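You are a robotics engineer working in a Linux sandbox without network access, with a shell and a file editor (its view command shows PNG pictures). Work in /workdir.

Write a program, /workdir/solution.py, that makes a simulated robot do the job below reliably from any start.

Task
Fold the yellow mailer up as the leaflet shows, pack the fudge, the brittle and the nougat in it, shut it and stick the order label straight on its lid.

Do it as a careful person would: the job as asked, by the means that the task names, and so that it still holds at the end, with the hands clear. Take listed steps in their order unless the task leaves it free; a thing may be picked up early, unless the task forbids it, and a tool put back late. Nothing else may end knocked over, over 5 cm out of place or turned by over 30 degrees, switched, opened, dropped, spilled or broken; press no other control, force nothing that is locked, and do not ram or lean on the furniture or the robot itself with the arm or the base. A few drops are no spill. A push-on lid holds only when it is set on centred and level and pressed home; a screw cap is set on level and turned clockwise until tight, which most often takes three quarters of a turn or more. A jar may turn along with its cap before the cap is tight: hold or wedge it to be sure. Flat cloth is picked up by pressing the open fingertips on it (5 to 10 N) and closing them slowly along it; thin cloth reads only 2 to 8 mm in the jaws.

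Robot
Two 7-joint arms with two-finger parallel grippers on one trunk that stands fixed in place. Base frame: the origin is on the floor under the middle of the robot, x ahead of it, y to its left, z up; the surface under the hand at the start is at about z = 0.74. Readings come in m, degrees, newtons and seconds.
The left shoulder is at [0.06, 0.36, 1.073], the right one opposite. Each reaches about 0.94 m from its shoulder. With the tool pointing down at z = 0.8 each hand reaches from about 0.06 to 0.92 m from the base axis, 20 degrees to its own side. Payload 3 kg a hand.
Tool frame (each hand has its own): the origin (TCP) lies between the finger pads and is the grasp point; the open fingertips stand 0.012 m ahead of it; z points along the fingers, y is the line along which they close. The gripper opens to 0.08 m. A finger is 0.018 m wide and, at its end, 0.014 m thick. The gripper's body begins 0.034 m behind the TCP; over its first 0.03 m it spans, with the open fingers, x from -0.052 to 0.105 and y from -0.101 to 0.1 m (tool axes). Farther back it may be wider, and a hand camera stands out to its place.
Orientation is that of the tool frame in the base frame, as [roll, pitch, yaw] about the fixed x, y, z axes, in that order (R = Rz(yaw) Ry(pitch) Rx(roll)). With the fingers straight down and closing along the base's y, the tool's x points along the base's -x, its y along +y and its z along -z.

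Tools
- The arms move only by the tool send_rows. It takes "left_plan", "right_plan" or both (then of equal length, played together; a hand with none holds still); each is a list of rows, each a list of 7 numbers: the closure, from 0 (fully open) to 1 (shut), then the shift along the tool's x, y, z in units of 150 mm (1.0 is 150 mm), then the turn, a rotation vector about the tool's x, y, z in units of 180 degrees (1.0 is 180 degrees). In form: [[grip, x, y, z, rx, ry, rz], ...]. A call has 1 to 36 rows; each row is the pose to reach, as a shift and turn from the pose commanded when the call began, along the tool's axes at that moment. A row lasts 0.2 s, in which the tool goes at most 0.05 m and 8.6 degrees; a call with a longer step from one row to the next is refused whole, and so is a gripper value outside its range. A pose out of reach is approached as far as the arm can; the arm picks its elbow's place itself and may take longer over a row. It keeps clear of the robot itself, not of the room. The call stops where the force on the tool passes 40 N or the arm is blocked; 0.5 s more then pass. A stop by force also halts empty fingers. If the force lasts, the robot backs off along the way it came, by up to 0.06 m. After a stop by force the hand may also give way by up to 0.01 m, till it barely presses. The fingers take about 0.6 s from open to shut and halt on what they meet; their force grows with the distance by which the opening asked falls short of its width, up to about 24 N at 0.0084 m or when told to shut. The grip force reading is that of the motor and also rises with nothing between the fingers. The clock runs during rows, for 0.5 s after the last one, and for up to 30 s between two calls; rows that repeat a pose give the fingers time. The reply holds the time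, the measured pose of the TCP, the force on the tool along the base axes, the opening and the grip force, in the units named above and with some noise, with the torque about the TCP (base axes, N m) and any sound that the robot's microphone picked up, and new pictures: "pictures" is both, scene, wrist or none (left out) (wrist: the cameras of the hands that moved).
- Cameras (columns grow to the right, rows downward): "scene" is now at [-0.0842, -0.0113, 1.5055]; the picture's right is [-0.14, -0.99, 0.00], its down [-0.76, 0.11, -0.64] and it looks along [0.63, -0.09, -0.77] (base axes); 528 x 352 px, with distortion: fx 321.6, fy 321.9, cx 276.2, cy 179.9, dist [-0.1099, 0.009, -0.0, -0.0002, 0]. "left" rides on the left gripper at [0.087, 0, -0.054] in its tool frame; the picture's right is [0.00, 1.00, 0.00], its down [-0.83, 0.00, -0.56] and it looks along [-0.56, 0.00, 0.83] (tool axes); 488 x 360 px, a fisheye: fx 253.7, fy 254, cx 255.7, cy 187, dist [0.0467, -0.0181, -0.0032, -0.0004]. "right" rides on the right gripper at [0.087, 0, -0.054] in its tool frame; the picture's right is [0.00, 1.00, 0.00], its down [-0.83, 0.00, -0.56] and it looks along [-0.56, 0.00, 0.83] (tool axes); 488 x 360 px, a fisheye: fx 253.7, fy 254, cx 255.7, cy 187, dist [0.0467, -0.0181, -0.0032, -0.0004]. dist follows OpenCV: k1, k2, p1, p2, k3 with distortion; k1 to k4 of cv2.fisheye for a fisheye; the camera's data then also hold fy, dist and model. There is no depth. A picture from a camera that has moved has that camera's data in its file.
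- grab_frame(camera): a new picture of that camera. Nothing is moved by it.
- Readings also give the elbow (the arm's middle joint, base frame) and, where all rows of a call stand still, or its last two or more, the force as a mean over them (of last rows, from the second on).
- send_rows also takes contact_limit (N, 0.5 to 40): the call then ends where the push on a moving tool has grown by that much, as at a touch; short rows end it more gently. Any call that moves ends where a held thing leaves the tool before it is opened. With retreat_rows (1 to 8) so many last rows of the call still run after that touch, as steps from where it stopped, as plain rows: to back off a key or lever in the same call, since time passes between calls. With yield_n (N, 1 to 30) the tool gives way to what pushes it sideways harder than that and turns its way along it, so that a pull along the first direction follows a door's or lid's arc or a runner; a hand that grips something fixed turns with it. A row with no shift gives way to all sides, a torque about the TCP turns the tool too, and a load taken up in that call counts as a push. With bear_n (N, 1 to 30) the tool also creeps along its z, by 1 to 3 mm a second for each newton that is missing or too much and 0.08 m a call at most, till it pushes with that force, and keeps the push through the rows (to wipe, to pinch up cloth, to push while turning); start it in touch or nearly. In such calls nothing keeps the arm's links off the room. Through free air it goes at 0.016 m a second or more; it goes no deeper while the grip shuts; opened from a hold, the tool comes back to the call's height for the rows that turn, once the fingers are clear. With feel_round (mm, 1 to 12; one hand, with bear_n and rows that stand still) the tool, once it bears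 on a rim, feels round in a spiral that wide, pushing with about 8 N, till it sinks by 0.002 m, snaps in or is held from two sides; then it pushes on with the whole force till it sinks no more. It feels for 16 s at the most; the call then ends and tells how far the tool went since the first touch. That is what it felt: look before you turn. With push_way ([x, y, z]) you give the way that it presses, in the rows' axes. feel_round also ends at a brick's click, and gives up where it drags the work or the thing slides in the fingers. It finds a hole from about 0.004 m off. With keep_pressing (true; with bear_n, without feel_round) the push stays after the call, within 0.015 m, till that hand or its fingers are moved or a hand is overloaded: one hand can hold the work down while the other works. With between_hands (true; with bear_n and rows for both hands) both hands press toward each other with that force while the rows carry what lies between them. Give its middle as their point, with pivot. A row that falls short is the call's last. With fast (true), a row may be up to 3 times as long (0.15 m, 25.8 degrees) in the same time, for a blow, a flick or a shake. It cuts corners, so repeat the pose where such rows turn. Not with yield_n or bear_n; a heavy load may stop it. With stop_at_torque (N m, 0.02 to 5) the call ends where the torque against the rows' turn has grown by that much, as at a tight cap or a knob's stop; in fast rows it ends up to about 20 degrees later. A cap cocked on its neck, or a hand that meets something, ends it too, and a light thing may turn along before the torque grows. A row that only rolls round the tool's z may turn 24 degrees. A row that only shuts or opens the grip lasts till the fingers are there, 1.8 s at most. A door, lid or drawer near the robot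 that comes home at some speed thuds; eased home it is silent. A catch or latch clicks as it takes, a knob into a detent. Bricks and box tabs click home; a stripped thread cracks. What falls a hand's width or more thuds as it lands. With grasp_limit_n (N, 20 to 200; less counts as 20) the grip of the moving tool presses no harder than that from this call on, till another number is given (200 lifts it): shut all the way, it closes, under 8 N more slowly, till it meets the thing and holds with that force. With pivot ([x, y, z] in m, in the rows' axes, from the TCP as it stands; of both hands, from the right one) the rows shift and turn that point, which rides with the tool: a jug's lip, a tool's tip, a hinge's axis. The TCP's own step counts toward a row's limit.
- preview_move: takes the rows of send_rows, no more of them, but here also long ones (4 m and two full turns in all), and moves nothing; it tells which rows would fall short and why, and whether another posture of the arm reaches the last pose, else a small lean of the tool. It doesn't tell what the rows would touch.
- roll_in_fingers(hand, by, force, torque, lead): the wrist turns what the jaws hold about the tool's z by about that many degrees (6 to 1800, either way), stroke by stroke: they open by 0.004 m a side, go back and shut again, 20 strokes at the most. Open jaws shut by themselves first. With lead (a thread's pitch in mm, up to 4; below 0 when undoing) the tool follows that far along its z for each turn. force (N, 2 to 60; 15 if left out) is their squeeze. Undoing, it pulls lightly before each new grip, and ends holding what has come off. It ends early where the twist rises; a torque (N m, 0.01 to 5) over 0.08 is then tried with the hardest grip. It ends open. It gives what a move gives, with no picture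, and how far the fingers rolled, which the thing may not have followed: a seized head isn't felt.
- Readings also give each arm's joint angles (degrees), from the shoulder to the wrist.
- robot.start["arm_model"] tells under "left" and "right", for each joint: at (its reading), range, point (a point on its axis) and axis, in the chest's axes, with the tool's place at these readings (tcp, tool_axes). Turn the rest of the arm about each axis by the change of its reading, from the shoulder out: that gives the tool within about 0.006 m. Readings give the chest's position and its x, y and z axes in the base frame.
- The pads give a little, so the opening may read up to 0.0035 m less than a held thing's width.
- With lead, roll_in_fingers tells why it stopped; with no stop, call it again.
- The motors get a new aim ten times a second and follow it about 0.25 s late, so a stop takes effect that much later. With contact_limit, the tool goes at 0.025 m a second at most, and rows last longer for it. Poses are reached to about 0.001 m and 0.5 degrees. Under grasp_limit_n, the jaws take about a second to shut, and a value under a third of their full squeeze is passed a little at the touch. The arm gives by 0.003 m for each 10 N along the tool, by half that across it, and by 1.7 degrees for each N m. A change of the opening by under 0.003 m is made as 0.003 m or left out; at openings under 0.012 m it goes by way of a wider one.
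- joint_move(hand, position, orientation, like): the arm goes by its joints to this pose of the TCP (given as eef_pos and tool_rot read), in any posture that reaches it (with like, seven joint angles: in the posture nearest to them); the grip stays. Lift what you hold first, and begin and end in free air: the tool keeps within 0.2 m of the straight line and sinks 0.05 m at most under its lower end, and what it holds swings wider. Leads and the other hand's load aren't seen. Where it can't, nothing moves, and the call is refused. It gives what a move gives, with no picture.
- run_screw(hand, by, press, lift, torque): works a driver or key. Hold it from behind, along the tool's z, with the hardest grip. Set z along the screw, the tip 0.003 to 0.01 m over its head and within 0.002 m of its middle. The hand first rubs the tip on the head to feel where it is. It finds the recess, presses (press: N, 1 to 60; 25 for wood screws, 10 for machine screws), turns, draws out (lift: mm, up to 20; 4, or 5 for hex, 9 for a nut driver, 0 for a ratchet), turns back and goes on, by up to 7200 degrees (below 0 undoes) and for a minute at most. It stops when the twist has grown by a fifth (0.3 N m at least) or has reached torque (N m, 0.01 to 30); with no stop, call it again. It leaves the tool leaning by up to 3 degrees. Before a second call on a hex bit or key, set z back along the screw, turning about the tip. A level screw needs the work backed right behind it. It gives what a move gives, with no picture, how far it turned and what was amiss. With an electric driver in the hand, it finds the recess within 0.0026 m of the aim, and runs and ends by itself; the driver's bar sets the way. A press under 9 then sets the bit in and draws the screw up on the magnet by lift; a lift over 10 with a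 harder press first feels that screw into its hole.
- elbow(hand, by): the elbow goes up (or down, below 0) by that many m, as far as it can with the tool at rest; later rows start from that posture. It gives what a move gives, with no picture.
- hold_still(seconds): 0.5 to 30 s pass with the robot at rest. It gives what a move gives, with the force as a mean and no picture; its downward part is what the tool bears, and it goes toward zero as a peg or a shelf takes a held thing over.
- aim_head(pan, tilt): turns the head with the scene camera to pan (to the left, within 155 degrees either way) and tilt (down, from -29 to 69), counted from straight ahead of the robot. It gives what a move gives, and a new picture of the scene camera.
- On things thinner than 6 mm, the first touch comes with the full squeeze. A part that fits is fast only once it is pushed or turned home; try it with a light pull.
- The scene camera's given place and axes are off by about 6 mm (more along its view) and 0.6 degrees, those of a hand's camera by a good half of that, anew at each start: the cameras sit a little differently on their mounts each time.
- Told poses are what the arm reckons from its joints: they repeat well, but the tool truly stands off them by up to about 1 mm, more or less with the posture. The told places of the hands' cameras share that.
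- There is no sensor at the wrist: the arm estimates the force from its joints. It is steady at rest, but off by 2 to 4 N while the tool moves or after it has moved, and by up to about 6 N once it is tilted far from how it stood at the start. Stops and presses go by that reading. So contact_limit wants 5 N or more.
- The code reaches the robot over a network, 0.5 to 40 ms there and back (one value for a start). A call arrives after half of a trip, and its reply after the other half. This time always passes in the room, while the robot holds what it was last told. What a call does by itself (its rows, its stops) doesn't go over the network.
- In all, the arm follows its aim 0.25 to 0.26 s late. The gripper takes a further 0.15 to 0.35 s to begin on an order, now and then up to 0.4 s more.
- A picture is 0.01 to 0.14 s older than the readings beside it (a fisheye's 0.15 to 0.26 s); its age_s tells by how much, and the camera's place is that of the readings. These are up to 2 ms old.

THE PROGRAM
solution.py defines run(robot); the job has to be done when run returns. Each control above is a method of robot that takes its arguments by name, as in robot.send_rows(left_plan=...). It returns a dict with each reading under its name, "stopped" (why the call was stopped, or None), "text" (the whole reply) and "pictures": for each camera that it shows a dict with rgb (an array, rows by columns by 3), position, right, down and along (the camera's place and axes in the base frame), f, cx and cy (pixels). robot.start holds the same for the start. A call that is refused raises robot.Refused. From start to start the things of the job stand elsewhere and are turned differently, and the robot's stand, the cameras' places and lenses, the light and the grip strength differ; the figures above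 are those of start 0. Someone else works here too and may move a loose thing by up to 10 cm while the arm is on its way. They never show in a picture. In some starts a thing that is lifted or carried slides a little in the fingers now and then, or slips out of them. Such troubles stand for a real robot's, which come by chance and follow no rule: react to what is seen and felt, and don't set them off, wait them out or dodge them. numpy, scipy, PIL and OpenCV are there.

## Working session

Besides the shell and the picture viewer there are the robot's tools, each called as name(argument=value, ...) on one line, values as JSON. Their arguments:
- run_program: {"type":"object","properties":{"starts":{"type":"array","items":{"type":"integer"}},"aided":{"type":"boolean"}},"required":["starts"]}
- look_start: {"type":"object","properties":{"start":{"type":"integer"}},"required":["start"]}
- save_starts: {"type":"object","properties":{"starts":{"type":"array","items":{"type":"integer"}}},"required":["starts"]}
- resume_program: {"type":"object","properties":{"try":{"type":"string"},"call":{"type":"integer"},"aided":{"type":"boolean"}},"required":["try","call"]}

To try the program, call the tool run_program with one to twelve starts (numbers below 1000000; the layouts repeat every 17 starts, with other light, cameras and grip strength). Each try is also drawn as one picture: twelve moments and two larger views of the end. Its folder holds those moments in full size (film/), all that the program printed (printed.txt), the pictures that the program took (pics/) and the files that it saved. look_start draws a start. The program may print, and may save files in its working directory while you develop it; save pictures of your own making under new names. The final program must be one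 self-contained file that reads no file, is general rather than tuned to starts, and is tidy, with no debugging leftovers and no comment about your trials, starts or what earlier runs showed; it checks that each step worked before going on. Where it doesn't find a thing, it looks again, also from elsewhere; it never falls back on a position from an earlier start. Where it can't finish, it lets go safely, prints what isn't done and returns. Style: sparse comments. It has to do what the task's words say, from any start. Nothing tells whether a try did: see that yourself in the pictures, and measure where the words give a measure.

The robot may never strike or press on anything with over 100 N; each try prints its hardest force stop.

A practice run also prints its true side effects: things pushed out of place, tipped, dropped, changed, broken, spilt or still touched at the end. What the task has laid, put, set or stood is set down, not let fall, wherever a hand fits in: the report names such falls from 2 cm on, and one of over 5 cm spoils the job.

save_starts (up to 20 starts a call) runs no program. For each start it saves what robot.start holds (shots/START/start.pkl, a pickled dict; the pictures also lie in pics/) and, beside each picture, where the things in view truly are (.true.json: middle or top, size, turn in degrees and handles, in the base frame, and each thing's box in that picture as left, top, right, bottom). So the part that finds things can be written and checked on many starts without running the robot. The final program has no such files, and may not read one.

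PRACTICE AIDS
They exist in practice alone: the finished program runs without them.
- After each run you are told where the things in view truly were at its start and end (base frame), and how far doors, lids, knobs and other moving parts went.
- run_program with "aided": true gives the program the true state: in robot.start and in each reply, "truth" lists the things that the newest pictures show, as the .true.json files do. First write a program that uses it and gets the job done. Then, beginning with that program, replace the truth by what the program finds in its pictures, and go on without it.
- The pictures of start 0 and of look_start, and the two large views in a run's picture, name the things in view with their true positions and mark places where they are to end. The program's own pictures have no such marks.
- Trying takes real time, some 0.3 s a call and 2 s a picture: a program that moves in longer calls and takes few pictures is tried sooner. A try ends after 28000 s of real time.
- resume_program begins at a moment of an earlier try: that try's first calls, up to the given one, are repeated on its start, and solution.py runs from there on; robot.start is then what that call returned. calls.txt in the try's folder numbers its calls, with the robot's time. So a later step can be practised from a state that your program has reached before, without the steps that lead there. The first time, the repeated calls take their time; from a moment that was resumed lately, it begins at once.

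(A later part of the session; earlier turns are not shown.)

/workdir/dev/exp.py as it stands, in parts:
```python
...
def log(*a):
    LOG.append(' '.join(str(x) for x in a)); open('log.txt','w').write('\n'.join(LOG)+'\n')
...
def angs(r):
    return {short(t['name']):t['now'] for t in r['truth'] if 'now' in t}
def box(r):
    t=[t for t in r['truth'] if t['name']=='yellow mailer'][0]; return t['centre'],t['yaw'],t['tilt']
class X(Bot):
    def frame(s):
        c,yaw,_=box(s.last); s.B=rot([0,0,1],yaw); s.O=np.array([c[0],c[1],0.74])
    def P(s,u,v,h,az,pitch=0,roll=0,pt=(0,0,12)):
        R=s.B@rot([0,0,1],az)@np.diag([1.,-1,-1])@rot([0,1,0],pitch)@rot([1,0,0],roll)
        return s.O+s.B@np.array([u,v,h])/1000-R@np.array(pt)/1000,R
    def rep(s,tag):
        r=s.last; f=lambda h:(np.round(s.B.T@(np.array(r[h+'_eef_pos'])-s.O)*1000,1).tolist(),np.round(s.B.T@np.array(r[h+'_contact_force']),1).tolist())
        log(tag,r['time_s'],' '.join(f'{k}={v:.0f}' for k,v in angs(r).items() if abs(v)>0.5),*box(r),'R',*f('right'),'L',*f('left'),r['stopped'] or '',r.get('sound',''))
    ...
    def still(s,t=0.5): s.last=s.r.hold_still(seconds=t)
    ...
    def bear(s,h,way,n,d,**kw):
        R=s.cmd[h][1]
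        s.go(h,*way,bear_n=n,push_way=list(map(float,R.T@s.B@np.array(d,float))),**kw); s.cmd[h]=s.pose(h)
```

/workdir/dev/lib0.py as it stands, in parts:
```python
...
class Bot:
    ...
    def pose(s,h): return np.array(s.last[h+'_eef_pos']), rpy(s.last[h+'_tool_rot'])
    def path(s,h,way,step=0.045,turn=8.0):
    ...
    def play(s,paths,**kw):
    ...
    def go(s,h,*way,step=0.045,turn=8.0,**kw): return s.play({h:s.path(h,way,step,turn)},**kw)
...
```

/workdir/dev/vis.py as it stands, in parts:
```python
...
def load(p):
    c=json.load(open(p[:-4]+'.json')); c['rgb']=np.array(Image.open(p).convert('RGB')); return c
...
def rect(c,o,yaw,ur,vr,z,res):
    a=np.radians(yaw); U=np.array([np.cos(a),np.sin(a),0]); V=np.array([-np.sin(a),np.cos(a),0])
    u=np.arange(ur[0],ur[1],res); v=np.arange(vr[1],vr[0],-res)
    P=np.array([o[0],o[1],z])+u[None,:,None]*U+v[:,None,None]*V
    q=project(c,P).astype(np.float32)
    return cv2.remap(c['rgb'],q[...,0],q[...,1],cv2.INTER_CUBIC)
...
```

```bash
cd /workdir; cat runs/013_start6/log.txt; echo; cat runs/013_start14/log.txt
```

```text
over 3.5  [0.479, -0.021, 0.741] -76.0 0 R [250.8, -0.5, 112.2] [0.7, -0.7, 0.4] L [39.6, 0.4, 111.7] [0.0, 0.5, -1.5]  
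PV 200 every row is in reach
PV 180 every row is in reach
PV 160 every row is in reach
PV 140 every row is in reach
PV 120 right hand would fall short: row 1 (row 1: the arm would meet the other arm; short by 0.022 m and 0.0 degrees; no clear posture reaches the last pose from here; it does with the tool turned by [8.0, 13.0, 0.0] degrees about the base axes)
PV 100 right hand would fall short: row 1 (row 1: the arm would meet the other arm; short by 0.039 m and 0.0 degrees; no clear posture reaches the last pose from here; it does with the tool turned by [8.0, 13.0, 0.0] degrees about the base axes)
hold 5.0  [0.479, -0.021, 0.741] -76.0 0 R [250.6, -0.6, 112.5] [0.8, -0.6, 0.2] L [46.2, 0.9, 15.3] [-4.1, 0.7, 13.4]  
pre 6.6  [0.479, -0.021, 0.741] -76.0 0 R [232.4, 0.1, 12.4] [-0.1, 0.7, -0.4] L [46.2, 0.9, 15.3] [-3.6, 1.0, 13.0]  
bear 8.1  [0.479, -0.021, 0.741] -76.0 0 R [230.8, 0.2, 12.8] [5.1, -0.0, -0.9] L [46.2, 0.9, 15.3] [-3.8, 0.7, 13.4]  
lift0 9.4 row=2 [0.479, -0.021, 0.741] -76.0 0 R [230.5, 0.1, 16.3] [4.7, -0.7, -1.8] L [46.2, 0.9, 15.3] [-4.1, 0.7, 13.5]  
lift1 10.7 riw=1 rwt=1 [0.479, -0.021, 0.741] -76.0 0 R [228.3, 0.4, 20.7] [-0.1, -0.2, -0.9] L [46.1, 0.9, 15.3] [-3.9, 0.8, 13.3]  
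lift2 12.0 riw=1 rwt=1 [0.479, -0.021, 0.741] -76.0 0 R [219.3, -0.7, 24.7] [0.2, -1.0, -0.6] L [46.1, 0.9, 15.3] [-3.8, 0.9, 13.1]  
lift3 13.3 riw=1 rwt=1 [0.479, -0.021, 0.741] -76.0 0 R [212.6, -0.2, 28.3] [1.2, -1.5, -0.7] L [46.1, 0.9, 15.3] [-4.3, 0.9, 13.6]  
lift4 14.6 riw=1 rwt=1 [0.479, -0.021, 0.741] -76.0 0 R [207.4, -0.3, 33.1] [-0.3, -1.4, -0.2] L [46.1, 0.9, 15.3] [-4.4, 0.4, 14.3]  
in 16.6 riw=1 rwt=1 [0.479, -0.021, 0.741] -76.0 0 R [197.1, 0.1, 36.7] [-0.6, -0.3, 0.2] L [46.1, 0.9, 15.3] [-4.2, 0.8, 13.4]  
in 17.9 riw=1 rwt=1 [0.479, -0.021, 0.741] -76.0 0 R [181.9, 0.1, 36.0] [0.6, 0.8, 0.4] L [46.1, 0.9, 15.3] [-3.7, 0.7, 13.3]  
in 19.2 rwt=1 riw=1 [0.479, -0.021, 0.741] -76.0 0 R [167.1, 0.6, 36.8] [-0.3, 0.9, 0.4] L [46.1, 0.9, 15.3] [-3.8, 0.9, 13.3]  
in 20.3 rwt=1 riw=1 [0.479, -0.021, 0.741] -76.0 0 R [152.0, 0.0, 36.5] [0.3, 1.1, 0.8] L [46.1, 0.9, 15.3] [-3.6, 1.2, 12.8]  
in 21.9 rwt=1 riw=1 [0.48, -0.02, 0.741] -76.0 0 R [144.1, 0.6, 37.0] [17.5, -0.9, 2.2] L [44.0, 1.7, 15.4] [-12.1, -1.8, 13.8]  
in 22.7 rwt=1 riw=1 [0.48, -0.02, 0.741] -76.0 0 R [143.8, 0.4, 37.1] [18.7, -1.0, 2.1] L [43.9, 1.7, 15.4] [-13.1, -2.2, 14.7]  
out 24.3 rwt=1 riw=1 [0.48, -0.021, 0.741] -76.0 0 R [153.6, 0.5, 36.5] [-0.3, 0.9, 0.2] L [45.5, 1.4, 15.3] [-4.8, 1.0, 13.5]  
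out 25.2 rwt=1 riw=1 [0.48, -0.021, 0.741] -76.0 0 R [173.9, 0.3, 36.7] [-0.1, 1.3, 0.9] L [45.5, 1.4, 15.3] [-5.3, 0.5, 13.7]  
out 26.1 riw=1 rwt=1 [0.48, -0.021, 0.741] -76.0 0 R [194.3, 0.3, 36.6] [-0.5, 0.3, 0.3] L [45.5, 1.4, 15.3] [-4.7, 0.7, 12.7]  
out 27.0 riw=1 rwt=1 [0.48, -0.021, 0.741] -76.0 0 R [213.7, 0.3, 37.1] [-1.1, 0.7, -0.2] L [45.6, 1.5, 15.3] [-4.6, 0.5, 13.0]  
out 28.5 riw=1 rwt=1 [0.48, -0.021, 0.741] -76.0 0 R [254.4, -0.6, 36.2] [0.0, 0.0, -0.7] L [45.6, 1.5, 15.3] [-4.4, 0.5, 12.9]  
wait 34.0 riw=1 rwt=1 [0.48, -0.021, 0.741] -76.0 0 R [254.2, -0.5, 36.3] [-0.1, 0.0, -0.7] L [45.6, 1.5, 15.3] [-4.2, 0.4, 12.9]  

over 3.6  [0.534, 0.005, 0.741] -74.0 0 R [85.6, -139.8, 111.6] [0.4, 0.4, 0.9] L [-69.9, 0.2, 112.2] [-2.7, -0.8, -0.7]  
PV 70 every row is in reach
PV 60 every row is in reach
PV 50 every row is in reach
PV 40 every row is in reach
PV 30 every row is in reach
PV 20 every row is in reach
hold 5.1  [0.534, 0.005, 0.741] -74.0 0 R [85.2, -140.2, 111.8] [0.1, 0.3, 0.9] L [-69.5, 0.4, 15.6] [-4.7, -2.8, 15.5]  
pre 6.8  [0.534, 0.005, 0.742] -74.0 0 R [80.6, -134.4, 12.6] [-1.7, 0.8, 0.9] L [-69.3, 0.4, 15.8] [-0.7, -2.1, 0.5] stopped in row 5 (right hand): the force on the tool passed its limit at 40 N (the readings are from after the stop); the commanded pose is now the measured one 
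bear 8.3  [0.54, 0.008, 0.742] -73.0 0 R [81.0, -124.3, 12.8] [-0.5, -0.2, -0.9] L [-69.4, 0.4, 15.8] [-1.2, -2.1, -0.1]  
lift0 9.7  [0.545, 0.01, 0.741] -72.0 0 R [80.9, -118.1, 16.2] [-0.9, -0.4, -1.3] L [-69.4, 0.3, 15.8] [-1.2, -2.3, -0.1]  
lift1 11.0  [0.545, 0.01, 0.741] -72.0 0 R [80.7, -110.0, 20.0] [-0.4, -0.2, -1.1] L [-69.5, 0.4, 15.8] [-1.3, -2.6, -0.4]  
lift2 12.4  [0.545, 0.01, 0.741] -72.0 0 R [81.0, -102.1, 23.8] [-0.2, -0.6, -1.0] L [-69.5, 0.5, 15.8] [-1.5, -2.5, 0.2]  
lift3 13.7  [0.545, 0.01, 0.741] -72.0 0 R [80.9, -94.4, 28.2] [-0.3, 0.2, -0.3] L [-69.5, 0.5, 15.8] [-1.7, -2.5, 0.3]  
lift4 15.1  [0.545, 0.01, 0.741] -72.0 0 R [81.2, -86.3, 32.3] [-0.4, -0.2, -0.3] L [-69.5, 0.4, 15.8] [-1.5, -2.6, 0.3]  
out 17.7  [0.545, 0.01, 0.742] -72.0 0 R [79.3, -110.1, 32.2] [1.0, 1.1, 0.8] L [-69.5, 0.5, 15.8] [-1.1, -2.3, -0.5]  
out 18.5  [0.545, 0.01, 0.742] -72.0 0 R [79.7, -120.5, 32.2] [-0.1, 0.7, 1.1] L [-69.5, 0.5, 15.8] [-1.6, -1.9, -0.5]  
out 19.6  [0.545, 0.01, 0.741] -72.0 0 R [79.6, -140.1, 32.4] [0.7, 1.1, -0.4] L [-69.5, 0.4, 15.8] [-0.6, -2.0, -0.5]  
wait 25.1  [0.545, 0.01, 0.741] -72.0 0 R [79.6, -140.0, 32.2] [0.7, 1.0, -0.4] L [-69.5, 0.4, 15.8] [-0.7, -1.9, 0.0]  
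```

View /workdir/runs/013_start6/film.png

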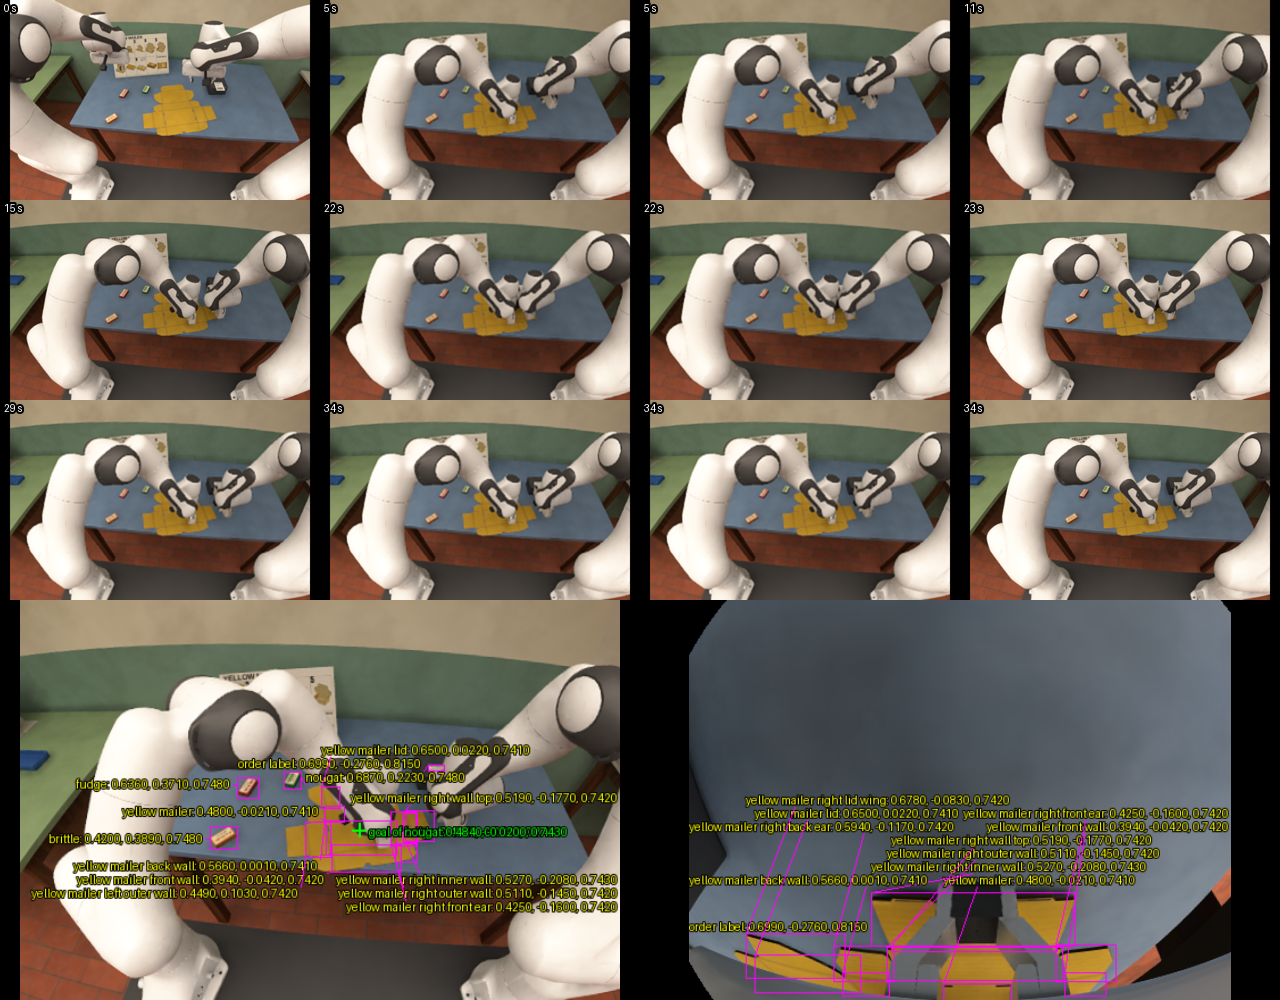

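```bash
cd /workdir; cat > dev/e11.py <<'EOF'
def run(robot):
    b=X(robot); b.frame(); P=b.P; rep=b.rep
    yaw=box(b.last)[1]
    if yaw==-76:
        Q=lambda d,h:P(161+d+9,0,h,0); L=60; dirn=np.array([-1.,0,0]); H=lambda h:P(45,0,h,180); key='riw'
    else:
        Q=lambda d,h:P(80,-59-d-14,h,0); L=58.5; dirn=np.array([0,1.,0]); H=lambda h:P(-50,0,h,180); key='fw'
    b.play({'left':b.path('left',[(*H(100),0.0)]),'right':b.path('right',[(*Q(L+10,100),1.0)])})
    b.go('left',H(10),H(7),H(4),H(2),H(-1),H(-4),H(-6)); rep('hold')
    for N,hs in ((10,(0,10,20)),(16,(0,10,20)),(16,(0,25)),(22,(0,10,20))):
        b.frame()
        b.go('right',Q(L+5,12),Q(L+5,5),Q(L+5,2.5),Q(L+5,1),Q(L+2.5,0.8),Q(L+1,0.8)); rep('pre')
        p,R=b.cmd['right']; D=b.B@dirn
        b.bear('right',[(p,R)]*7+[(p+[0,0,h/1000]+D*(L-np.sqrt(L*L-h*h))/1000,R) for h in hs]+[(None,)],N,dirn); rep('lift %d'%N); log(b.last['text'])
        if angs(b.last).get(key,0)>5: break
        b.go('right',Q(L+5,25))
        if b.last['left_contact_force'][2]<10: b.go('left',H(2),H(-1),H(-4),H(-6)); rep('hold')
    b.go('right',(None,),pictures='both')
    p,R=b.cmd['right']; d=L-(p-Q(L,0)[0])@D*1000
    if yaw==-76:
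        for dd in np.arange(d-10,-16,-12):
            b.go('right',Q(dd,25),step=0.005); rep('in')
    else:
        for dd in np.arange(d-10,25,-8):
            b.go('right',Q(dd,15),step=0.005); rep('in')
    b.go('right',(None,),pictures='both')
    for k in range(6):
        dd+=15; b.go('right',Q(dd,20),step=0.01); rep('out')
    b.still(5); rep('wait')
EOF
cat dev/lib0.py dev/exp.py dev/e11.py > solution.py
```

```text
(no output)
```

run_program(starts=[6,14], aided=true)

```text
start 6: the program ran to its end; ended at 34 s after 21 calls; force stops 1, the hardest at 40 N; side effects: sw box is still touched; picture: runs/014_start6/film.png
truly, at the start (base frame, m): yellow mailer middle [0.479, -0.021, 0.741], turned -76.0 degrees; fudge middle [0.636, 0.371, 0.748], turned 168.0 degrees; yellow mailer inside top [0.483, -0.02, 0.743], turned -76.0 degrees; brittle middle [0.42, 0.389, 0.748], turned 137.0 degrees; nougat middle [0.687, 0.223, 0.748], turned -11.0 degrees; order label middle [0.699, -0.276, 0.815], turned -83.0 degrees; yellow mailer right outer wall middle [0.51, -0.145, 0.741], turned to -0.0 degrees (shut 90.0, open 0.0); yellow mailer right wall top middle [0.518, -0.177, 0.741], turned to 0.0 degrees (shut 90.0, open 0.0); yellow mailer right back ear middle [0.593, -0.117, 0.741], turned to 0.0 degrees (shut 90.0, open 0.0); yellow mailer right inner wall middle [0.526, -0.209, 0.741], turned to 0.0 degrees (shut 90.0, open 0.0); yellow mailer right front ear middle [0.424, -0.16, 0.741], turned to -0.0 degrees (shut 90.0, open 0.0); yellow mailer back wall middle [0.565, 0.0, 0.741], turned to -0.0 degrees (shut 90.0, open 0.0); yellow mailer front wall middle [0.394, -0.043, 0.741], turned to 0.0 degrees (shut 90.0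, open 0.0); yellow mailer right lid wing middle [0.677, -0.084, 0.741], turned to 0.0 degrees (shut 90.0, open 0.0); yellow mailer lid middle [0.649, 0.022, 0.741], turned to -0.0 degrees (shut 90.0, open 0.0); yellow mailer left outer wall middle [0.448, 0.103, 0.741], turned to -0.0 degrees (shut 90.0, open 0.0)
truly, at the end (base frame, m): yellow mailer middle [0.478, -0.005, 0.741], turned -76.0 degrees; fudge middle [0.636, 0.371, 0.748], turned 168.0 degrees; yellow mailer inside top [0.481, -0.004, 0.743], turned -76.0 degrees; brittle middle [0.42, 0.389, 0.748], turned 137.0 degrees; nougat middle [0.687, 0.223, 0.748], turned -11.0 degrees; order label middle [0.699, -0.276, 0.815], turned -83.0 degrees; yellow mailer right outer wall middle [0.508, -0.13, 0.742], turned to 0.0 degrees (shut 90.0, open 0.0); yellow mailer right inner wall middle [0.523, -0.193, 0.743], turned to 2.0 degrees (shut 90.0, open 0.0); yellow mailer right wall top middle [0.516, -0.162, 0.742], turned to 0.0 degrees (shut 90.0, open 0.0); yellow mailer right back ear middle [0.591, -0.102, 0.742], turned to 0.0 degrees (shut 90.0, open 0.0); yellow mailer back wall middle [0.564, 0.016, 0.741], turned to -0.0 degrees (shut 90.0, open 0.0); yellow mailer front wall middle [0.392, -0.026, 0.742], turned to 0.0 degrees (shut 90.0, open 0.0); yellow mailer right front ear middle [0.421, -0.144, 0.742], turned to 0.1 degrees (shut 90.0, open 0.0); yellow mailer right lid wing middle [0.675, -0.069, 0.742], turned to 0.0 degrees (shut 90.0, open 0.0); yellow mailer lid middle [0.648, 0.036, 0.741], turned to 0.0 degrees (shut 90.0, open 0.0); yellow mailer left outer wall middle [0.447, 0.119, 0.742], turned to 0.1 degrees (shut 90.0, open 0.0)
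truly, parts that move: yellow mailer right outer wall turns from 90 (shut) to 0 (open) degrees: -0 at the start, -0 to -0 on the way, 0 at the end; yellow mailer right wall top turns from 90 (shut) to 0 (open) degrees: 0 at the start, 0 to 11.2 on the way, 0 at the end; yellow mailer right back ear turns from 90 (shut) to 0 (open) degrees: 0 at the start, 0 to 0 on the way, 0 at the end; yellow mailer right inner wall turns from 90 (shut) to 0 (open) degrees: 0 at the start, 0 to 11.9 on the way, 2 at the end; yellow mailer right front ear turns from 90 (shut) to 0 (open) degrees: -0 at the start, -0 to 0.1 on the way, 0.1 at the end; yellow mailer back wall turns from 90 (shut) to 0 (open) degrees: -0 at the start, -0 to -0 on the way, -0 at the end; yellow mailer front wall turns from 90 (shut) to 0 (open) degrees: 0 at the start, 0 to 0 on the way, 0 at the end; yellow mailer right lid wing turns from 90 (shut) to 0 (open) degrees: 0 at the start, 0 to 0 on the way, 0 at the end

start 14: the program ran to its end; ended at 47 s after 30 calls; force stops 1, the hardest at 40 N; side effects: sw box is still touched; sw box front is still touched; picture: runs/014_start14/film.png
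truly, at the start (base frame, m): yellow mailer middle [0.534, 0.005, 0.741], turned -74.0 degrees; fudge middle [0.683, 0.345, 0.748], turned 5.0 degrees; yellow mailer inside top [0.538, 0.006, 0.743], turned -74.0 degrees; brittle middle [0.585, 0.244, 0.748], turned -4.0 degrees; nougat middle [0.494, 0.308, 0.748], turned -106.0 degrees; order label middle [0.578, -0.385, 0.815], turned -61.0 degrees; yellow mailer right front ear middle [0.483, -0.136, 0.741], turned to -0.0 degrees (shut 90.0, open 0.0); yellow mailer right outer wall middle [0.569, -0.118, 0.741], turned to -0.0 degrees (shut 90.0, open 0.0); yellow mailer right wall top middle [0.578, -0.15, 0.741], turned to 0.0 degrees (shut 90.0, open 0.0); yellow mailer right inner wall middle [0.587, -0.181, 0.741], turned to 0.0 degrees (shut 90.0, open 0.0); yellow mailer left inner wall middle [0.481, 0.191, 0.741], turned to 0.0 degrees (shut 90.0, open 0.0); yellow mailer left back ear middle [0.585, 0.145, 0.741], turned to 0.0 degrees (shut 90.0, open 0.0); yellow mailer left wall top middle [0.49, 0.159, 0.741], turned to 0.0 degrees (shut 90.0, open 0.0); yellow mailer front wall middle [0.449, -0.019, 0.741], turned to 0.0 degrees (shut 90.0, open 0.0); yellow mailer right back ear middle [0.651, -0.088, 0.741], turned to 0.0 degrees (shut 90.0, open 0.0); yellow mailer left lid wing middle [0.674, 0.158, 0.741], turned to 0.0 degrees (shut 90.0, open 0.0)
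truly, at the end (base frame, m): yellow mailer middle [0.578, 0.042, 0.741], turned -59.0 degrees; fudge middle [0.683, 0.345, 0.748], turned 5.0 degrees; yellow mailer inside top [0.581, 0.044, 0.743], turned -59.0 degrees; brittle middle [0.585, 0.244, 0.748], turned -4.0 degrees; nougat middle [0.494, 0.308, 0.748], turned -106.0 degrees; order label middle [0.578, -0.385, 0.815], turned -61.0 degrees; yellow mailer front wall middle [0.503, -0.004, 0.742], turned to 0.0 degrees (shut 90.0, open 0.0); yellow mailer left outer wall middle [0.511, 0.151, 0.742], turned to 0.4 degrees (shut 90.0, open 0.0); yellow mailer left front ear middle [0.44, 0.1, 0.742], turned to 0.3 degrees (shut 90.0, open 0.0); yellow mailer back wall middle [0.654, 0.089, 0.741], turned to -0.0 degrees (shut 90.0, open 0.0); yellow mailer left wall top middle [0.494, 0.18, 0.742], turned to 0.0 degrees (shut 90.0, open 0.0); yellow mailer left back ear middle [0.589, 0.191, 0.742], turned to 0.4 degrees (shut 90.0, open 0.0); yellow mailer left inner wall middle [0.477, 0.207, 0.742], turned to 0.0 degrees (shut 90.0, open 0.0); yellow mailer right front ear middle [0.567, -0.107, 0.742], turned to 0.0 degrees (shut 90.0, open 0.0); yellow mailer right outer wall middle [0.645, -0.067, 0.742], turned to 0.1 degrees (shut 90.0, open 0.0); yellow mailer right back ear middle [0.716, -0.016, 0.742], turned to 0.0 degrees (shut 90.0, open 0.0)
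truly, parts that move: yellow mailer right front ear turns from 90 (shut) to 0 (open) degrees: -0 at the start, -0 to -0 on the way, 0 at the end; yellow mailer right outer wall turns from 90 (shut) to 0 (open) degrees: -0 at the start, -0 to 0.1 on the way, 0.1 at the end; yellow mailer right wall top turns from 90 (shut) to 0 (open) degrees: 0 at the start, 0 to 0 on the way, -0 at the end; yellow mailer right inner wall turns from 90 (shut) to 0 (open) degrees: 0 at the start, 0 to 0 on the way, 0 at the end; yellow mailer left inner wall turns from 90 (shut) to 0 (open) degrees: 0 at the start, 0 to 0 on the way, 0 at the end; yellow mailer left back ear turns from 90 (shut) to 0 (open) degrees: 0 at the start, 0 to 0.4 on the way, 0.4 at the end; yellow mailer left wall top turns from 90 (shut) to 0 (open) degrees: 0 at the start, 0 to 0 on the way, 0 at the end; yellow mailer front wall turns from 90 (shut) to 0 (open) degrees: 0 at the start, 0 to 0.3 on the way, 0 at the end
```

```bash
cd /workdir; cat runs/014_start6/log.txt; echo; cat runs/014_start14/log.txt
```

```text
hold 5.7  [0.479, -0.021, 0.741] -76.0 0 R [240.0, -0.4, 112.3] [0.7, -0.8, 0.0] L [46.0, 0.5, 15.2] [-6.2, -2.9, 20.4]  
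pre 7.6  [0.479, -0.021, 0.741] -76.0 0 R [231.2, -0.1, 13.0] [0.1, 0.2, -0.1] L [46.0, 0.5, 15.2] [-5.8, -2.8, 20.2]  
lift 10 10.3 riw=1 rwt=1 [0.479, -0.021, 0.741] -76.0 0 R [222.8, -0.3, 33.0] [0.4, 0.1, 0.0] L [46.0, 0.6, 15.2] [-5.4, -2.8, 20.0]  
time_s: 10.3
left_eef_pos: [0.4907, -0.0655, 0.7552]
left_tool_rot: [180.0, 0.2, 104.1]
left_contact_force: [-4.0, 4.6, 20.0]
left_ft_torque: [-0.01, 0.45, -0.03]
left_finger_gap: 0.08
left_grip_force: 0.1
left_joint angles: [29.0, 41.2, 14.9, 111.9, -20.0, 29.3, -18.0]
left_elbow: [0.284, 0.212, 1.2582]
right_eef_pos: [0.5326, -0.2373, 0.773]
right_tool_rot: [179.9, -0.1, -76.0]
right_contact_force: [0.2, -0.4, 0.0]
right_ft_torque: [-0.02, -0.08, -0.06]
right_finger_gap: 0.0
right_grip_force: 34.0
right_joint angles: [11.3, 25.4, 2.7, 137.7, -4.1, 17.1, -86.4]
right_elbow: [0.2649, -0.3149, 1.323]
right joints allow a turn about the tool's z of: [100.0, -160.0]
chest position: [-0.0003, 0.0002, 1.0729]
chest axes: [[1.0, 0.0, 0.0004], [0.0, 1.0, -0.0001], [-0.0004, 0.0001, 1.0]]
head pan, tilt: [5.1, 48.7]
pre 12.7 riw=1 rwt=1 [0.479, -0.021, 0.741] -76.0 0 R [231.3, 0.0, 13.0] [0.6, -0.2, -1.0] L [46.0, 0.6, 15.2] [-5.9, -2.6, 20.4]  
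lift 16 15.4 riw=12 rwt=11 [0.48, -0.018, 0.741] -76.0 0 R [222.7, 0.0, 34.1] [9.9, -0.9, 2.1] L [44.3, 2.6, 15.3] [-7.3, -0.2, 19.8]  
time_s: 15.4
left_eef_pos: [0.4922, -0.0634, 0.7553]
left_tool_rot: [180.0, 0.0, 104.1]
left_contact_force: [-2.0, 7.0, 19.8]
left_ft_torque: [0.27, 0.22, -0.23]
left_finger_gap: 0.0798
left_grip_force: 0.1
left_joint angles: [28.8, 41.2, 14.8, 111.9, -20.0, 29.4, -18.2]
left_elbow: [0.285, 0.212, 1.258]
right_eef_pos: [0.5329, -0.2371, 0.7741]
right_tool_rot: [-180.0, -0.3, -76.2]
right_contact_force: [1.5, -9.8, 2.1]
right_ft_torque: [-0.12, -0.13, -0.11]
right_finger_gap: 0.0
right_grip_force: 34.1
right_joint angles: [11.3, 25.3, 2.6, 137.6, -4.7, 17.2, -85.6]
right_elbow: [0.2649, -0.315, 1.3239]
right joints allow a turn about the tool's z of: [90.0, -160.0]
chest position: [-0.0003, 0.0001, 1.0729]
chest axes: [[1.0, 0.0, 0.0004], [0.0, 1.0, 0.0], [-0.0004, 0.0, 1.0]]
head pan, tilt: [5.1, 48.7]
in 17.3 riw=2 [0.477, -0.005, 0.742] -76.0 0 R [215.5, 1.8, 37.4] [-1.2, -0.0, -0.7] L [44.5, 2.9, 15.6] [0.3, 0.9, 0.3] stopped in row 3 (left hand): the force on the tool passed its limit at 40 N (the readings are from after the stop); the commanded pose is now the measured one 
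in 18.4 riw=2 [0.478, -0.005, 0.741] -76.0 0 R [201.6, -0.2, 37.5] [-0.2, 1.2, -0.9] L [44.7, 3.1, 15.6] [0.5, 0.9, 0.8]  
in 19.5 riw=2 [0.478, -0.005, 0.741] -76.0 0 R [189.8, 0.1, 37.4] [-0.4, 0.8, -0.5] L [44.7, 3.1, 15.6] [-0.1, 0.7, 1.7]  
in 20.6 riw=2 [0.478, -0.005, 0.741] -76.0 0 R [177.9, 0.3, 37.2] [-0.1, 1.3, -0.4] L [44.7, 3.1, 15.6] [-0.2, 0.9, 1.2]  
in 21.8 riw=2 [0.478, -0.005, 0.741] -76.0 0 R [165.4, -0.5, 37.4] [-0.1, 0.5, 0.1] L [44.7, 3.1, 15.6] [-0.0, 0.6, 1.2]  
out 23.4 riw=2 [0.478, -0.005, 0.741] -76.0 0 R [180.9, -0.4, 32.5] [-0.2, -0.1, 0.3] L [44.7, 3.1, 15.6] [-0.3, 0.8, 1.5]  
out 24.4 riw=2 [0.478, -0.005, 0.741] -76.0 0 R [195.5, -0.4, 32.0] [0.0, 1.3, -0.4] L [44.7, 3.1, 15.6] [-0.3, 0.7, 1.6]  
out 25.4 riw=2 [0.478, -0.005, 0.741] -76.0 0 R [210.4, -0.4, 32.0] [-0.7, 0.9, 0.1] L [44.7, 3.1, 15.6] [-0.5, 0.9, 1.7]  
out 26.3 riw=2 [0.478, -0.005, 0.741] -76.0 0 R [225.5, -1.2, 32.2] [-0.9, 0.4, -0.4] L [44.7, 3.1, 15.6] [-0.3, 0.7, 1.9]  
out 27.2 riw=2 [0.478, -0.005, 0.741] -76.0 0 R [240.8, -0.8, 31.8] [-1.7, 0.5, -0.2] L [44.7, 3.1, 15.6] [-0.6, 0.8, 1.9]  
out 28.1 riw=2 [0.478, -0.005, 0.741] -76.0 0 R [255.7, -1.0, 32.0] [-1.4, 0.8, -0.8] L [44.7, 3.1, 15.6] [-0.3, 0.9, 1.6]  
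wait 33.6 riw=2 [0.478, -0.005, 0.741] -76.0 0 R [255.7, -1.0, 31.9] [-1.2, 0.9, -0.9] L [44.7, 3.1, 15.6] [-0.1, 0.7, 1.5]  

hold 5.7  [0.534, 0.005, 0.741] -74.0 0 R [79.7, -142.1, 112.4] [0.0, 0.1, 0.5] L [-49.7, 0.0, 15.5] [-7.4, -5.0, 22.2]  
pre 7.6  [0.534, 0.005, 0.741] -74.0 0 R [80.4, -133.5, 12.8] [-0.5, -0.4, 0.6] L [-49.7, 0.0, 15.5] [-7.2, -4.7, 22.1]  
lift 10 10.4  [0.537, 0.006, 0.741] -73.0 0 R [79.8, -120.7, 33.1] [0.1, 0.4, -0.8] L [-49.0, 2.1, 15.4] [-4.5, -3.2, 20.2]  
time_s: 10.4
left_eef_pos: [0.5225, 0.0527, 0.7554]
left_tool_rot: [179.9, 0.2, 106.6]
left_contact_force: [-4.3, 3.5, 20.2]
left_ft_torque: [0.19, -0.1, 0.21]
left_finger_gap: 0.0798
left_grip_force: 0.1
left_joint angles: [20.8, 35.2, 11.0, 123.2, -16.4, 22.8, -28.3]
left_elbow: [0.2861, 0.257, 1.285]
right_eef_pos: [0.44, -0.105, 0.7731]
right_tool_rot: [-179.9, 0.2, -73.9]
right_contact_force: [0.4, 0.0, -0.8]
right_ft_torque: [0.14, 0.09, 0.02]
right_finger_gap: 0.0
right_grip_force: 20.9
right_joint angles: [26.0, 22.8, 6.1, 143.5, -9.0, 13.9, -65.8]
right_elbow: [0.234, -0.2649, 1.3319]
right joints allow a turn about the tool's z of: [200.0, -180.0]
chest position: [-0.0002, 0.0001, 1.0731]
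chest axes: [[1.0, 0.0, 0.0004], [0.0, 1.0, -0.0001], [-0.0004, 0.0001, 1.0]]
head pan, tilt: [-4.9, 48.8]
pre 12.9  [0.537, 0.006, 0.741] -73.0 0 R [80.5, -132.6, 12.7] [-0.5, -0.4, 0.6] L [-48.9, -0.2, 15.4] [-4.4, -3.0, 19.9]  
lift 16 14.5  [0.542, 0.009, 0.742] -71.0 0 R [81.8, -123.9, 12.8] [-0.7, 0.0, 1.4] L [-49.2, 1.0, 16.0] [0.5, 0.6, -1.2] stopped in row 6 (left hand): the force on the tool passed its limit at 40 N (the readings are from after the stop); the commanded pose is now the measured one 
time_s: 14.5
left_eef_pos: [0.5236, 0.0533, 0.756]
left_tool_rot: [-180.0, 0.1, 106.8]
left_contact_force: [0.7, -0.3, -1.2]
left_ft_torque: [0.1, 0.13, -0.03]
left_finger_gap: 0.0802
left_grip_force: 0.0
left_joint angles: [20.8, 35.1, 11.1, 123.1, -16.3, 22.9, -28.3]
left_elbow: [0.2861, 0.257, 1.285]
right_eef_pos: [0.4424, -0.1085, 0.7528]
right_tool_rot: [179.5, -0.4, -73.0]
right_contact_force: [-0.2, 0.7, 1.4]
right_ft_torque: [0.05, -0.08, 0.1]
right_finger_gap: 0.0
right_grip_force: 20.5
right_joint angles: [26.7, 26.3, 4.7, 142.0, -11.0, 12.5, -65.3]
right_elbow: [0.248, -0.2581, 1.32]
right joints allow a turn about the tool's z of: [170.0, -180.0]
chest position: [0.0002, -0.0, 1.0731]
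chest axes: [[1.0, 0.0, 0.0], [0.0, 1.0, 0.0], [0.0, 0.0, 1.0]]
head pan, tilt: [-4.9, 48.8]
stops so far: 1, the hardest at 40 N
stopped in row 6 (left hand): the force on the tool passed its limit at 40 N (the readings are from after the stop); the commanded pose is now the measured one
hold 16.6  [0.542, 0.009, 0.742] -71.0 0 R [80.2, -136.9, 37.0] [0.1, 0.4, -0.3] L [-48.7, 3.7, 15.8] [-1.0, -2.1, 1.8]  
pre 18.3  [0.542, 0.009, 0.741] -71.0 0 R [79.9, -132.5, 12.5] [-0.3, 0.0, 0.3] L [-47.5, -0.4, 15.8] [-1.5, -1.7, 2.2]  
lift 16 20.9  [0.56, 0.024, 0.742] -66.0 0 R [80.0, -88.7, 37.8] [1.2, 0.7, -0.9] L [-47.4, -0.5, 15.8] [-1.2, -0.7, 2.8]  
time_s: 20.9
left_eef_pos: [0.5261, 0.0537, 0.7558]
left_tool_rot: [-180.0, 0.2, 107.7]
left_contact_force: [-1.1, 0.9, 2.8]
left_ft_torque: [0.12, -0.17, -0.08]
left_finger_gap: 0.0802
left_grip_force: 0.1
left_joint angles: [20.7, 35.3, 11.0, 122.7, -16.1, 23.1, -27.8]
left_elbow: [0.287, 0.2571, 1.2841]
right_eef_pos: [0.4842, -0.0955, 0.7778]
right_tool_rot: [-180.0, 0.1, -71.2]
right_contact_force: [1.1, -0.9, -0.9]
right_ft_torque: [0.13, 0.15, 0.02]
right_finger_gap: 0.0
right_grip_force: 20.7
right_joint angles: [22.4, 25.9, 7.9, 135.6, -10.3, 19.0, -69.5]
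right_elbow: [0.251, -0.269, 1.3221]
right joints allow a turn about the tool's z of: [120.0, -170.0]
chest position: [0.0002, -0.0, 1.0731]
chest axes: [[1.0, 0.0, 0.0], [0.0, 1.0, 0.0], [0.0, 0.0, 1.0]]
head pan, tilt: [-4.9, 48.8]
stops so far: 1, the hardest at 40 N
hold 23.2  [0.56, 0.023, 0.741] -66.0 0 R [80.1, -136.8, 37.1] [0.1, 1.0, 0.9] L [-48.9, 3.7, 15.8] [-2.1, 0.4, 0.0]  
pre 24.9  [0.561, 0.023, 0.741] -66.0 0 R [80.8, -132.3, 12.8] [0.7, -0.1, -0.3] L [-42.9, -14.4, 15.7] [0.3, 0.2, 0.5]  
lift 22 27.6  [0.578, 0.042, 0.741] -59.0 0 R [80.2, -85.3, 32.4] [0.3, -0.0, -1.5] L [-42.9, -14.6, 15.8] [-0.8, -1.3, 2.1]  
time_s: 27.6
left_eef_pos: [0.5292, 0.0563, 0.7558]
left_tool_rot: [179.9, 0.1, 109.7]
left_contact_force: [-1.5, 0.2, 2.1]
left_ft_torque: [0.09, 0.01, -0.1]
left_finger_gap: 0.0802
left_grip_force: 0.0
left_joint angles: [20.8, 35.4, 10.6, 122.5, -15.6, 23.2, -26.6]
left_elbow: [0.288, 0.2569, 1.284]
right_eef_pos: [0.5147, -0.085, 0.7724]
right_tool_rot: [179.8, 0.0, -65.8]
right_contact_force: [0.1, -0.3, -1.5]
right_ft_torque: [0.17, -0.05, 0.14]
right_finger_gap: 0.0
right_grip_force: 19.9
right_joint angles: [20.3, 30.0, 9.4, 128.9, -12.5, 22.1, -74.1]
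right_elbow: [0.2702, -0.2682, 1.3059]
right joints allow a turn about the tool's z of: [80.0, -170.0]
chest position: [0.0001, -0.0, 1.0731]
chest axes: [[1.0, 0.0, 0.0001], [0.0, 1.0, 0.0], [-0.0001, 0.0, 1.0]]
head pan, tilt: [-4.9, 48.8]
stops so far: 1, the hardest at 40 N
hold 29.9  [0.578, 0.042, 0.741] -59.0 0 R [79.5, -136.6, 37.3] [0.1, -0.2, -1.4] L [-48.8, 3.5, 15.6] [-1.9, -2.1, -2.2]  
in 31.8  [0.578, 0.042, 0.741] -59.0 0 R [80.0, -126.7, 26.9] [-0.6, -0.3, 0.4] L [-48.9, 3.4, 15.6] [-2.1, -2.5, -1.1]  
in 32.8  [0.578, 0.042, 0.741] -59.0 0 R [79.5, -118.2, 27.1] [-0.3, -1.0, 0.6] L [-48.9, 3.4, 15.6] [-1.9, -2.2, -1.5]  
in 33.7  [0.578, 0.042, 0.741] -59.0 0 R [80.3, -110.1, 26.9] [0.0, -0.2, 0.9] L [-48.9, 3.4, 15.6] [-1.5, -1.7, -2.4]  
in 34.7  [0.578, 0.042, 0.741] -59.0 0 R [79.5, -102.8, 26.6] [-0.5, -0.4, 1.2] L [-48.9, 3.4, 15.6] [-1.9, -2.5, -0.8]  
out 36.4  [0.578, 0.042, 0.742] -59.0 0 R [79.7, -117.4, 31.8] [0.1, 0.5, 0.4] L [-48.9, 3.5, 15.6] [-1.9, -1.6, -0.9]  
out 37.3  [0.578, 0.042, 0.741] -59.0 0 R [80.3, -132.0, 32.3] [0.2, 2.1, 0.3] L [-48.9, 3.4, 15.6] [-1.8, -1.8, -1.0]  
out 38.3  [0.578, 0.042, 0.742] -59.0 0 R [80.1, -147.6, 32.4] [-0.6, 1.3, -0.1] L [-48.9, 3.4, 15.6] [-1.5, -1.7, -1.4]  
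out 39.2  [0.578, 0.042, 0.741] -59.0 0 R [79.7, -162.6, 32.4] [-0.2, 1.0, 0.3] L [-48.9, 3.4, 15.6] [-2.3, -2.2, -0.1]  
out 40.2  [0.578, 0.042, 0.742] -59.0 0 R [79.6, -177.3, 32.2] [-0.0, 1.4, 0.9] L [-48.9, 3.4, 15.6] [-1.8, -2.1, -1.1]  
out 41.1  [0.578, 0.042, 0.741] -59.0 0 R [79.4, -192.2, 32.4] [-1.2, 1.9, -0.3] L [-48.9, 3.4, 15.6] [-1.6, -1.8, -1.2]  
wait 46.6  [0.578, 0.042, 0.741] -59.0 0 R [79.5, -192.2, 32.2] [-1.2, 1.8, -0.2] L [-48.9, 3.4, 15.6] [-1.9, -2.0, -0.7]  
```

```bash
cd /workdir; cat > dev/e12.py <<'EOF'
def run(robot):
    b=X(robot); b.frame(); P=b.P; rep=b.rep
    H=lambda h:P(10,0,h,180)
    def edge(a,o=0):
        a=np.radians(a)/2; o=np.radians(o)
        return np.array([98+59*np.cos(o)+7*np.cos(o+a)+58*np.cos(o+2*a),59*np.sin(o)+7*np.sin(o+a)+58*np.sin(o+2*a)])
    Q=lambda u,h:P(u+9,0,h,0)
    def hold():
        b.go('left',H(7),H(4),H(2),H(-1),H(-4),H(-7)); rep('hold')
    def A():
        a=angs(b.last); return a.get('riw',0)+a.get('rwt',0),a.get('row',0)
    b.play({'left':b.path('left',[(*H(100),0.0)]),'right':b.path('right',[(*Q(232,100),1.0)])})
    b.go('left',H(10)); hold()
    for tgt in (45,75,105,135):
        b.frame()
        if b.last['left_contact_force'][2]<10: hold()
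        a,o=A(); e=edge(a,o)
        if e[1]<8:
            b.go('right',Q(227,12),Q(227,5),Q(227,2.5),Q(227,1),Q(224.5,0.8),Q(223,0.8)); rep('pre')
            p,R=b.cmd['right']
            b.bear('right',[(p,R)]*7+[(p+b.B@[(edge(x)[0]-222)/1000,0,edge(x)[1]/1000],R) for x in (10,20,30)],16,(-1,0,0)); rep('lift')
            a,o=A()
            if a<10: b.go('right',Q(227,30)); continue
            du=(b.B.T@(b.pose('right')[0]-b.O))[0]*1000-9-edge(a)[0]-1.5; log(du)
        else:
            b.go('right',Q(e[0]+10,e[1]-6),Q(e[0],e[1]-6)); du=-3; rep('pre')
        for x in np.arange(a+10,tgt+5,10):
            x=min(x,tgt); e=edge(x,o)
            b.go('right',Q(e[0]+du,e[1]-max(0,min(x-40,30))/3),step=0.005); rep('arc%d'%x)
        b.still(1); rep('still')
        b.go('right',(None,),pictures='both')
        b.go('right',Q(240,max(e[1]-20,5)),step=0.02); rep('off')
        b.still(3); rep('wait')
    b.still(20); rep('wait')
EOF
cat dev/lib0.py dev/exp.py dev/e12.py > solution.py
```

```text
(no output)
```

run_program(starts=[6], aided=true)

```text
start 6: the program ran to its end; ended at 50 s after 18 calls; force stops 1, the hardest at 40 N; side effects: sw box is still touched; picture: runs/015_start6/film.png
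truly, at the start (base frame, m): yellow mailer middle [0.479, -0.021, 0.741], turned -76.0 degrees; fudge middle [0.636, 0.371, 0.748], turned 168.0 degrees; yellow mailer inside top [0.483, -0.02, 0.743], turned -76.0 degrees; brittle middle [0.42, 0.389, 0.748], turned 137.0 degrees; nougat middle [0.687, 0.223, 0.748], turned -11.0 degrees; order label middle [0.699, -0.276, 0.815], turned -83.0 degrees; yellow mailer right outer wall middle [0.51, -0.145, 0.741], turned to -0.0 degrees (shut 90.0, open 0.0); yellow mailer right wall top middle [0.518, -0.177, 0.741], turned to 0.0 degrees (shut 90.0, open 0.0); yellow mailer right back ear middle [0.593, -0.117, 0.741], turned to 0.0 degrees (shut 90.0, open 0.0); yellow mailer right inner wall middle [0.526, -0.209, 0.741], turned to 0.0 degrees (shut 90.0, open 0.0); yellow mailer right front ear middle [0.424, -0.16, 0.741], turned to -0.0 degrees (shut 90.0, open 0.0); yellow mailer back wall middle [0.565, 0.0, 0.741], turned to -0.0 degrees (shut 90.0, open 0.0); yellow mailer front wall middle [0.394, -0.043, 0.741], turned to 0.0 degrees (shut 90.0, open 0.0); yellow mailer right lid wing middle [0.677, -0.084, 0.741], turned to 0.0 degrees (shut 90.0, open 0.0); yellow mailer lid middle [0.649, 0.022, 0.741], turned to -0.0 degrees (shut 90.0, open 0.0); yellow mailer left outer wall middle [0.448, 0.103, 0.741], turned to -0.0 degrees (shut 90.0, open 0.0)
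truly, at the end (base frame, m): yellow mailer middle [0.473, 0.039, 0.741], turned -80.0 degrees; fudge middle [0.636, 0.371, 0.748], turned 168.0 degrees; yellow mailer inside top [0.477, 0.04, 0.743], turned -80.0 degrees; brittle middle [0.42, 0.389, 0.748], turned 137.0 degrees; nougat middle [0.688, 0.225, 0.748], turned -13.0 degrees; order label middle [0.699, -0.276, 0.815], turned -83.0 degrees; yellow mailer right inner wall middle [0.508, -0.15, 0.743], turned to 0.6 degrees (shut 90.0, open 0.0); yellow mailer right outer wall middle [0.496, -0.086, 0.742], turned to 0.7 degrees (shut 90.0, open 0.0); yellow mailer front wall middle [0.386, 0.023, 0.742], turned to 0.0 degrees (shut 90.0, open 0.0); yellow mailer back wall middle [0.56, 0.056, 0.741], turned to -0.0 degrees (shut 90.0, open 0.0); yellow mailer right wall top middle [0.502, -0.119, 0.742], turned to 0.9 degrees (shut 90.0, open 0.0); yellow mailer right front ear middle [0.409, -0.095, 0.742], turned to 0.0 degrees (shut 90.0, open 0.0); yellow mailer right back ear middle [0.58, -0.064, 0.742], turned to 0.1 degrees (shut 90.0, open 0.0); yellow mailer left outer wall middle [0.449, 0.165, 0.742], turned to 0.0 degrees (shut 90.0, open 0.0); yellow mailer left front ear middle [0.365, 0.143, 0.742], turned to 0.1 degrees (shut 90.0, open 0.0); yellow mailer left back ear middle [0.536, 0.174, 0.742], turned to 0.1 degrees (shut 90.0, open 0.0)
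truly, parts that move: yellow mailer right outer wall turns from 90 (shut) to 0 (open) degrees: -0 at the start, -0 to 0.7 on the way, 0.7 at the end; yellow mailer right wall top turns from 90 (shut) to 0 (open) degrees: 0 at the start, 0 to 0.9 on the way, 0.9 at the end; yellow mailer right back ear turns from 90 (shut) to 0 (open) degrees: 0 at the start, 0 to 0.1 on the way, 0.1 at the end; yellow mailer right inner wall turns from 90 (shut) to 0 (open) degrees: 0 at the start, 0 to 0.9 on the way, 0.6 at the end; yellow mailer right front ear turns from 90 (shut) to 0 (open) degrees: -0 at the start, -0 to -0 on the way, 0 at the end; yellow mailer back wall turns from 90 (shut) to 0 (open) degrees: -0 at the start, -0 to -0 on the way, -0 at the end; yellow mailer front wall turns from 90 (shut) to 0 (open) degrees: 0 at the start, 0 to 0 on the way, 0 at the end; yellow mailer right lid wing turns from 90 (shut) to 0 (open) degrees: 0 at the start, 0 to 0 on the way, 0 at the end
```

```bash
cd /workdir; cat runs/015_start6/log.txt
```

```text
hold 6.3  [0.479, -0.021, 0.741] -76.0 0 R [241.3, -0.5, 112.6] [0.6, -0.7, -0.1] L [10.0, 0.1, 15.4] [-7.9, -3.3, 23.6]  
pre 8.2  [0.479, -0.021, 0.741] -76.0 0 R [231.8, -0.4, 12.9] [-0.1, 0.1, -0.7] L [10.2, 0.1, 15.3] [-7.8, -3.2, 23.7]  
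lift 10.7 riw=1 rwt=1 [0.479, -0.021, 0.741] -76.0 0 R [216.2, -0.7, 43.8] [0.0, 0.1, -0.1] L [10.4, 0.2, 15.4] [-7.7, -3.0, 23.5]  
pre 13.1 riw=1 rwt=1 [0.479, -0.021, 0.741] -76.0 0 R [232.2, 0.2, 12.6] [1.1, -0.9, -0.8] L [10.4, 0.2, 15.3] [-7.3, -3.1, 23.5]  
lift 15.6  [0.479, -0.017, 0.742] -76.0 0 R [228.0, 0.4, 29.0] [-1.1, 1.1, 0.7] L [10.2, 0.3, 15.6] [-1.8, 1.3, 4.0] stopped in row 10 (left hand): the force on the tool passed its limit at 40 N (the readings are from after the stop); the commanded pose is now the measured one 
hold 18.0  [0.479, -0.017, 0.741] -76.0 0 R [240.3, -0.6, 41.3] [-1.1, 1.1, 0.5] L [10.5, 0.9, 15.4] [-0.0, 0.7, 1.9]  
pre 19.7  [0.479, -0.017, 0.741] -76.0 0 R [232.3, 0.3, 12.2] [-0.7, 1.2, 0.1] L [10.3, 0.6, 15.4] [-0.4, 0.1, 1.8]  
lift 22.2 riw=1 rwt=1 row=1 [0.475, 0.013, 0.741] -78.0 0 R [180.3, -0.0, 42.4] [0.9, -0.0, -0.4] L [10.4, 0.7, 15.4] [2.4, -0.8, -0.3]  
hold 24.8 riw=1 rwt=1 row=1 [0.475, 0.013, 0.741] -78.0 0 R [266.2, 6.0, 42.4] [0.5, 0.6, 0.5] L [10.1, 0.8, 15.5] [1.1, 0.2, 1.3]  
pre 26.5 riw=1 rwt=1 row=1 [0.475, 0.013, 0.741] -78.0 0 R [232.2, 0.4, 12.6] [-0.3, -0.0, 0.7] L [10.1, 0.7, 15.5] [1.2, 0.3, 1.9]  
lift 29.1 riw=1 rwt=1 row=1 [0.473, 0.039, 0.741] -80.0 0 R [188.7, -0.3, 44.1] [-0.4, 0.3, -0.9] L [10.1, 0.6, 15.5] [1.4, 0.6, 0.6]  
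wait 50.5 riw=1 row=1 rwt=1 [0.473, 0.039, 0.741] -80.0 0 R [236.2, 0.5, 41.9] [-1.0, 0.2, 0.0] L [10.1, 0.6, 15.5] [1.6, 0.1, 1.6]  
```

```bash
cd /workdir; cat > dev/top.py <<'EOF'
import sys; sys.path.insert(0,'dev')
from vis import *
ims=[]
for i in range(17):
    c=load(f'shots/{i}/pics/000_scene.png')
    im=rect(c,(0,0),-90,(-0.72,0.72),(0.15,1.1),0.74,0.003).copy()
    for x in (0.2,0.3,0.4,0.5,0.6,0.7,0.8,0.9,1.0):
        y=int((1.1-x)/0.003); cv2.line(im,(0,y),(12,y),(255,255,255)); cv2.putText(im,f'{x}',(12,y+3),0,0.3,(255,255,255))
    cv2.putText(im,str(i),(430,300),0,0.8,(255,255,255),2)
    ims.append(im)
while len(ims)%4: ims.append(ims[0]*0)
Image.fromarray(np.vstack([np.hstack(ims[i:i+4]) for i in range(0,len(ims),4)])).save('v/a.png')
EOF
python dev/top.py
```

```text
(no output)
```

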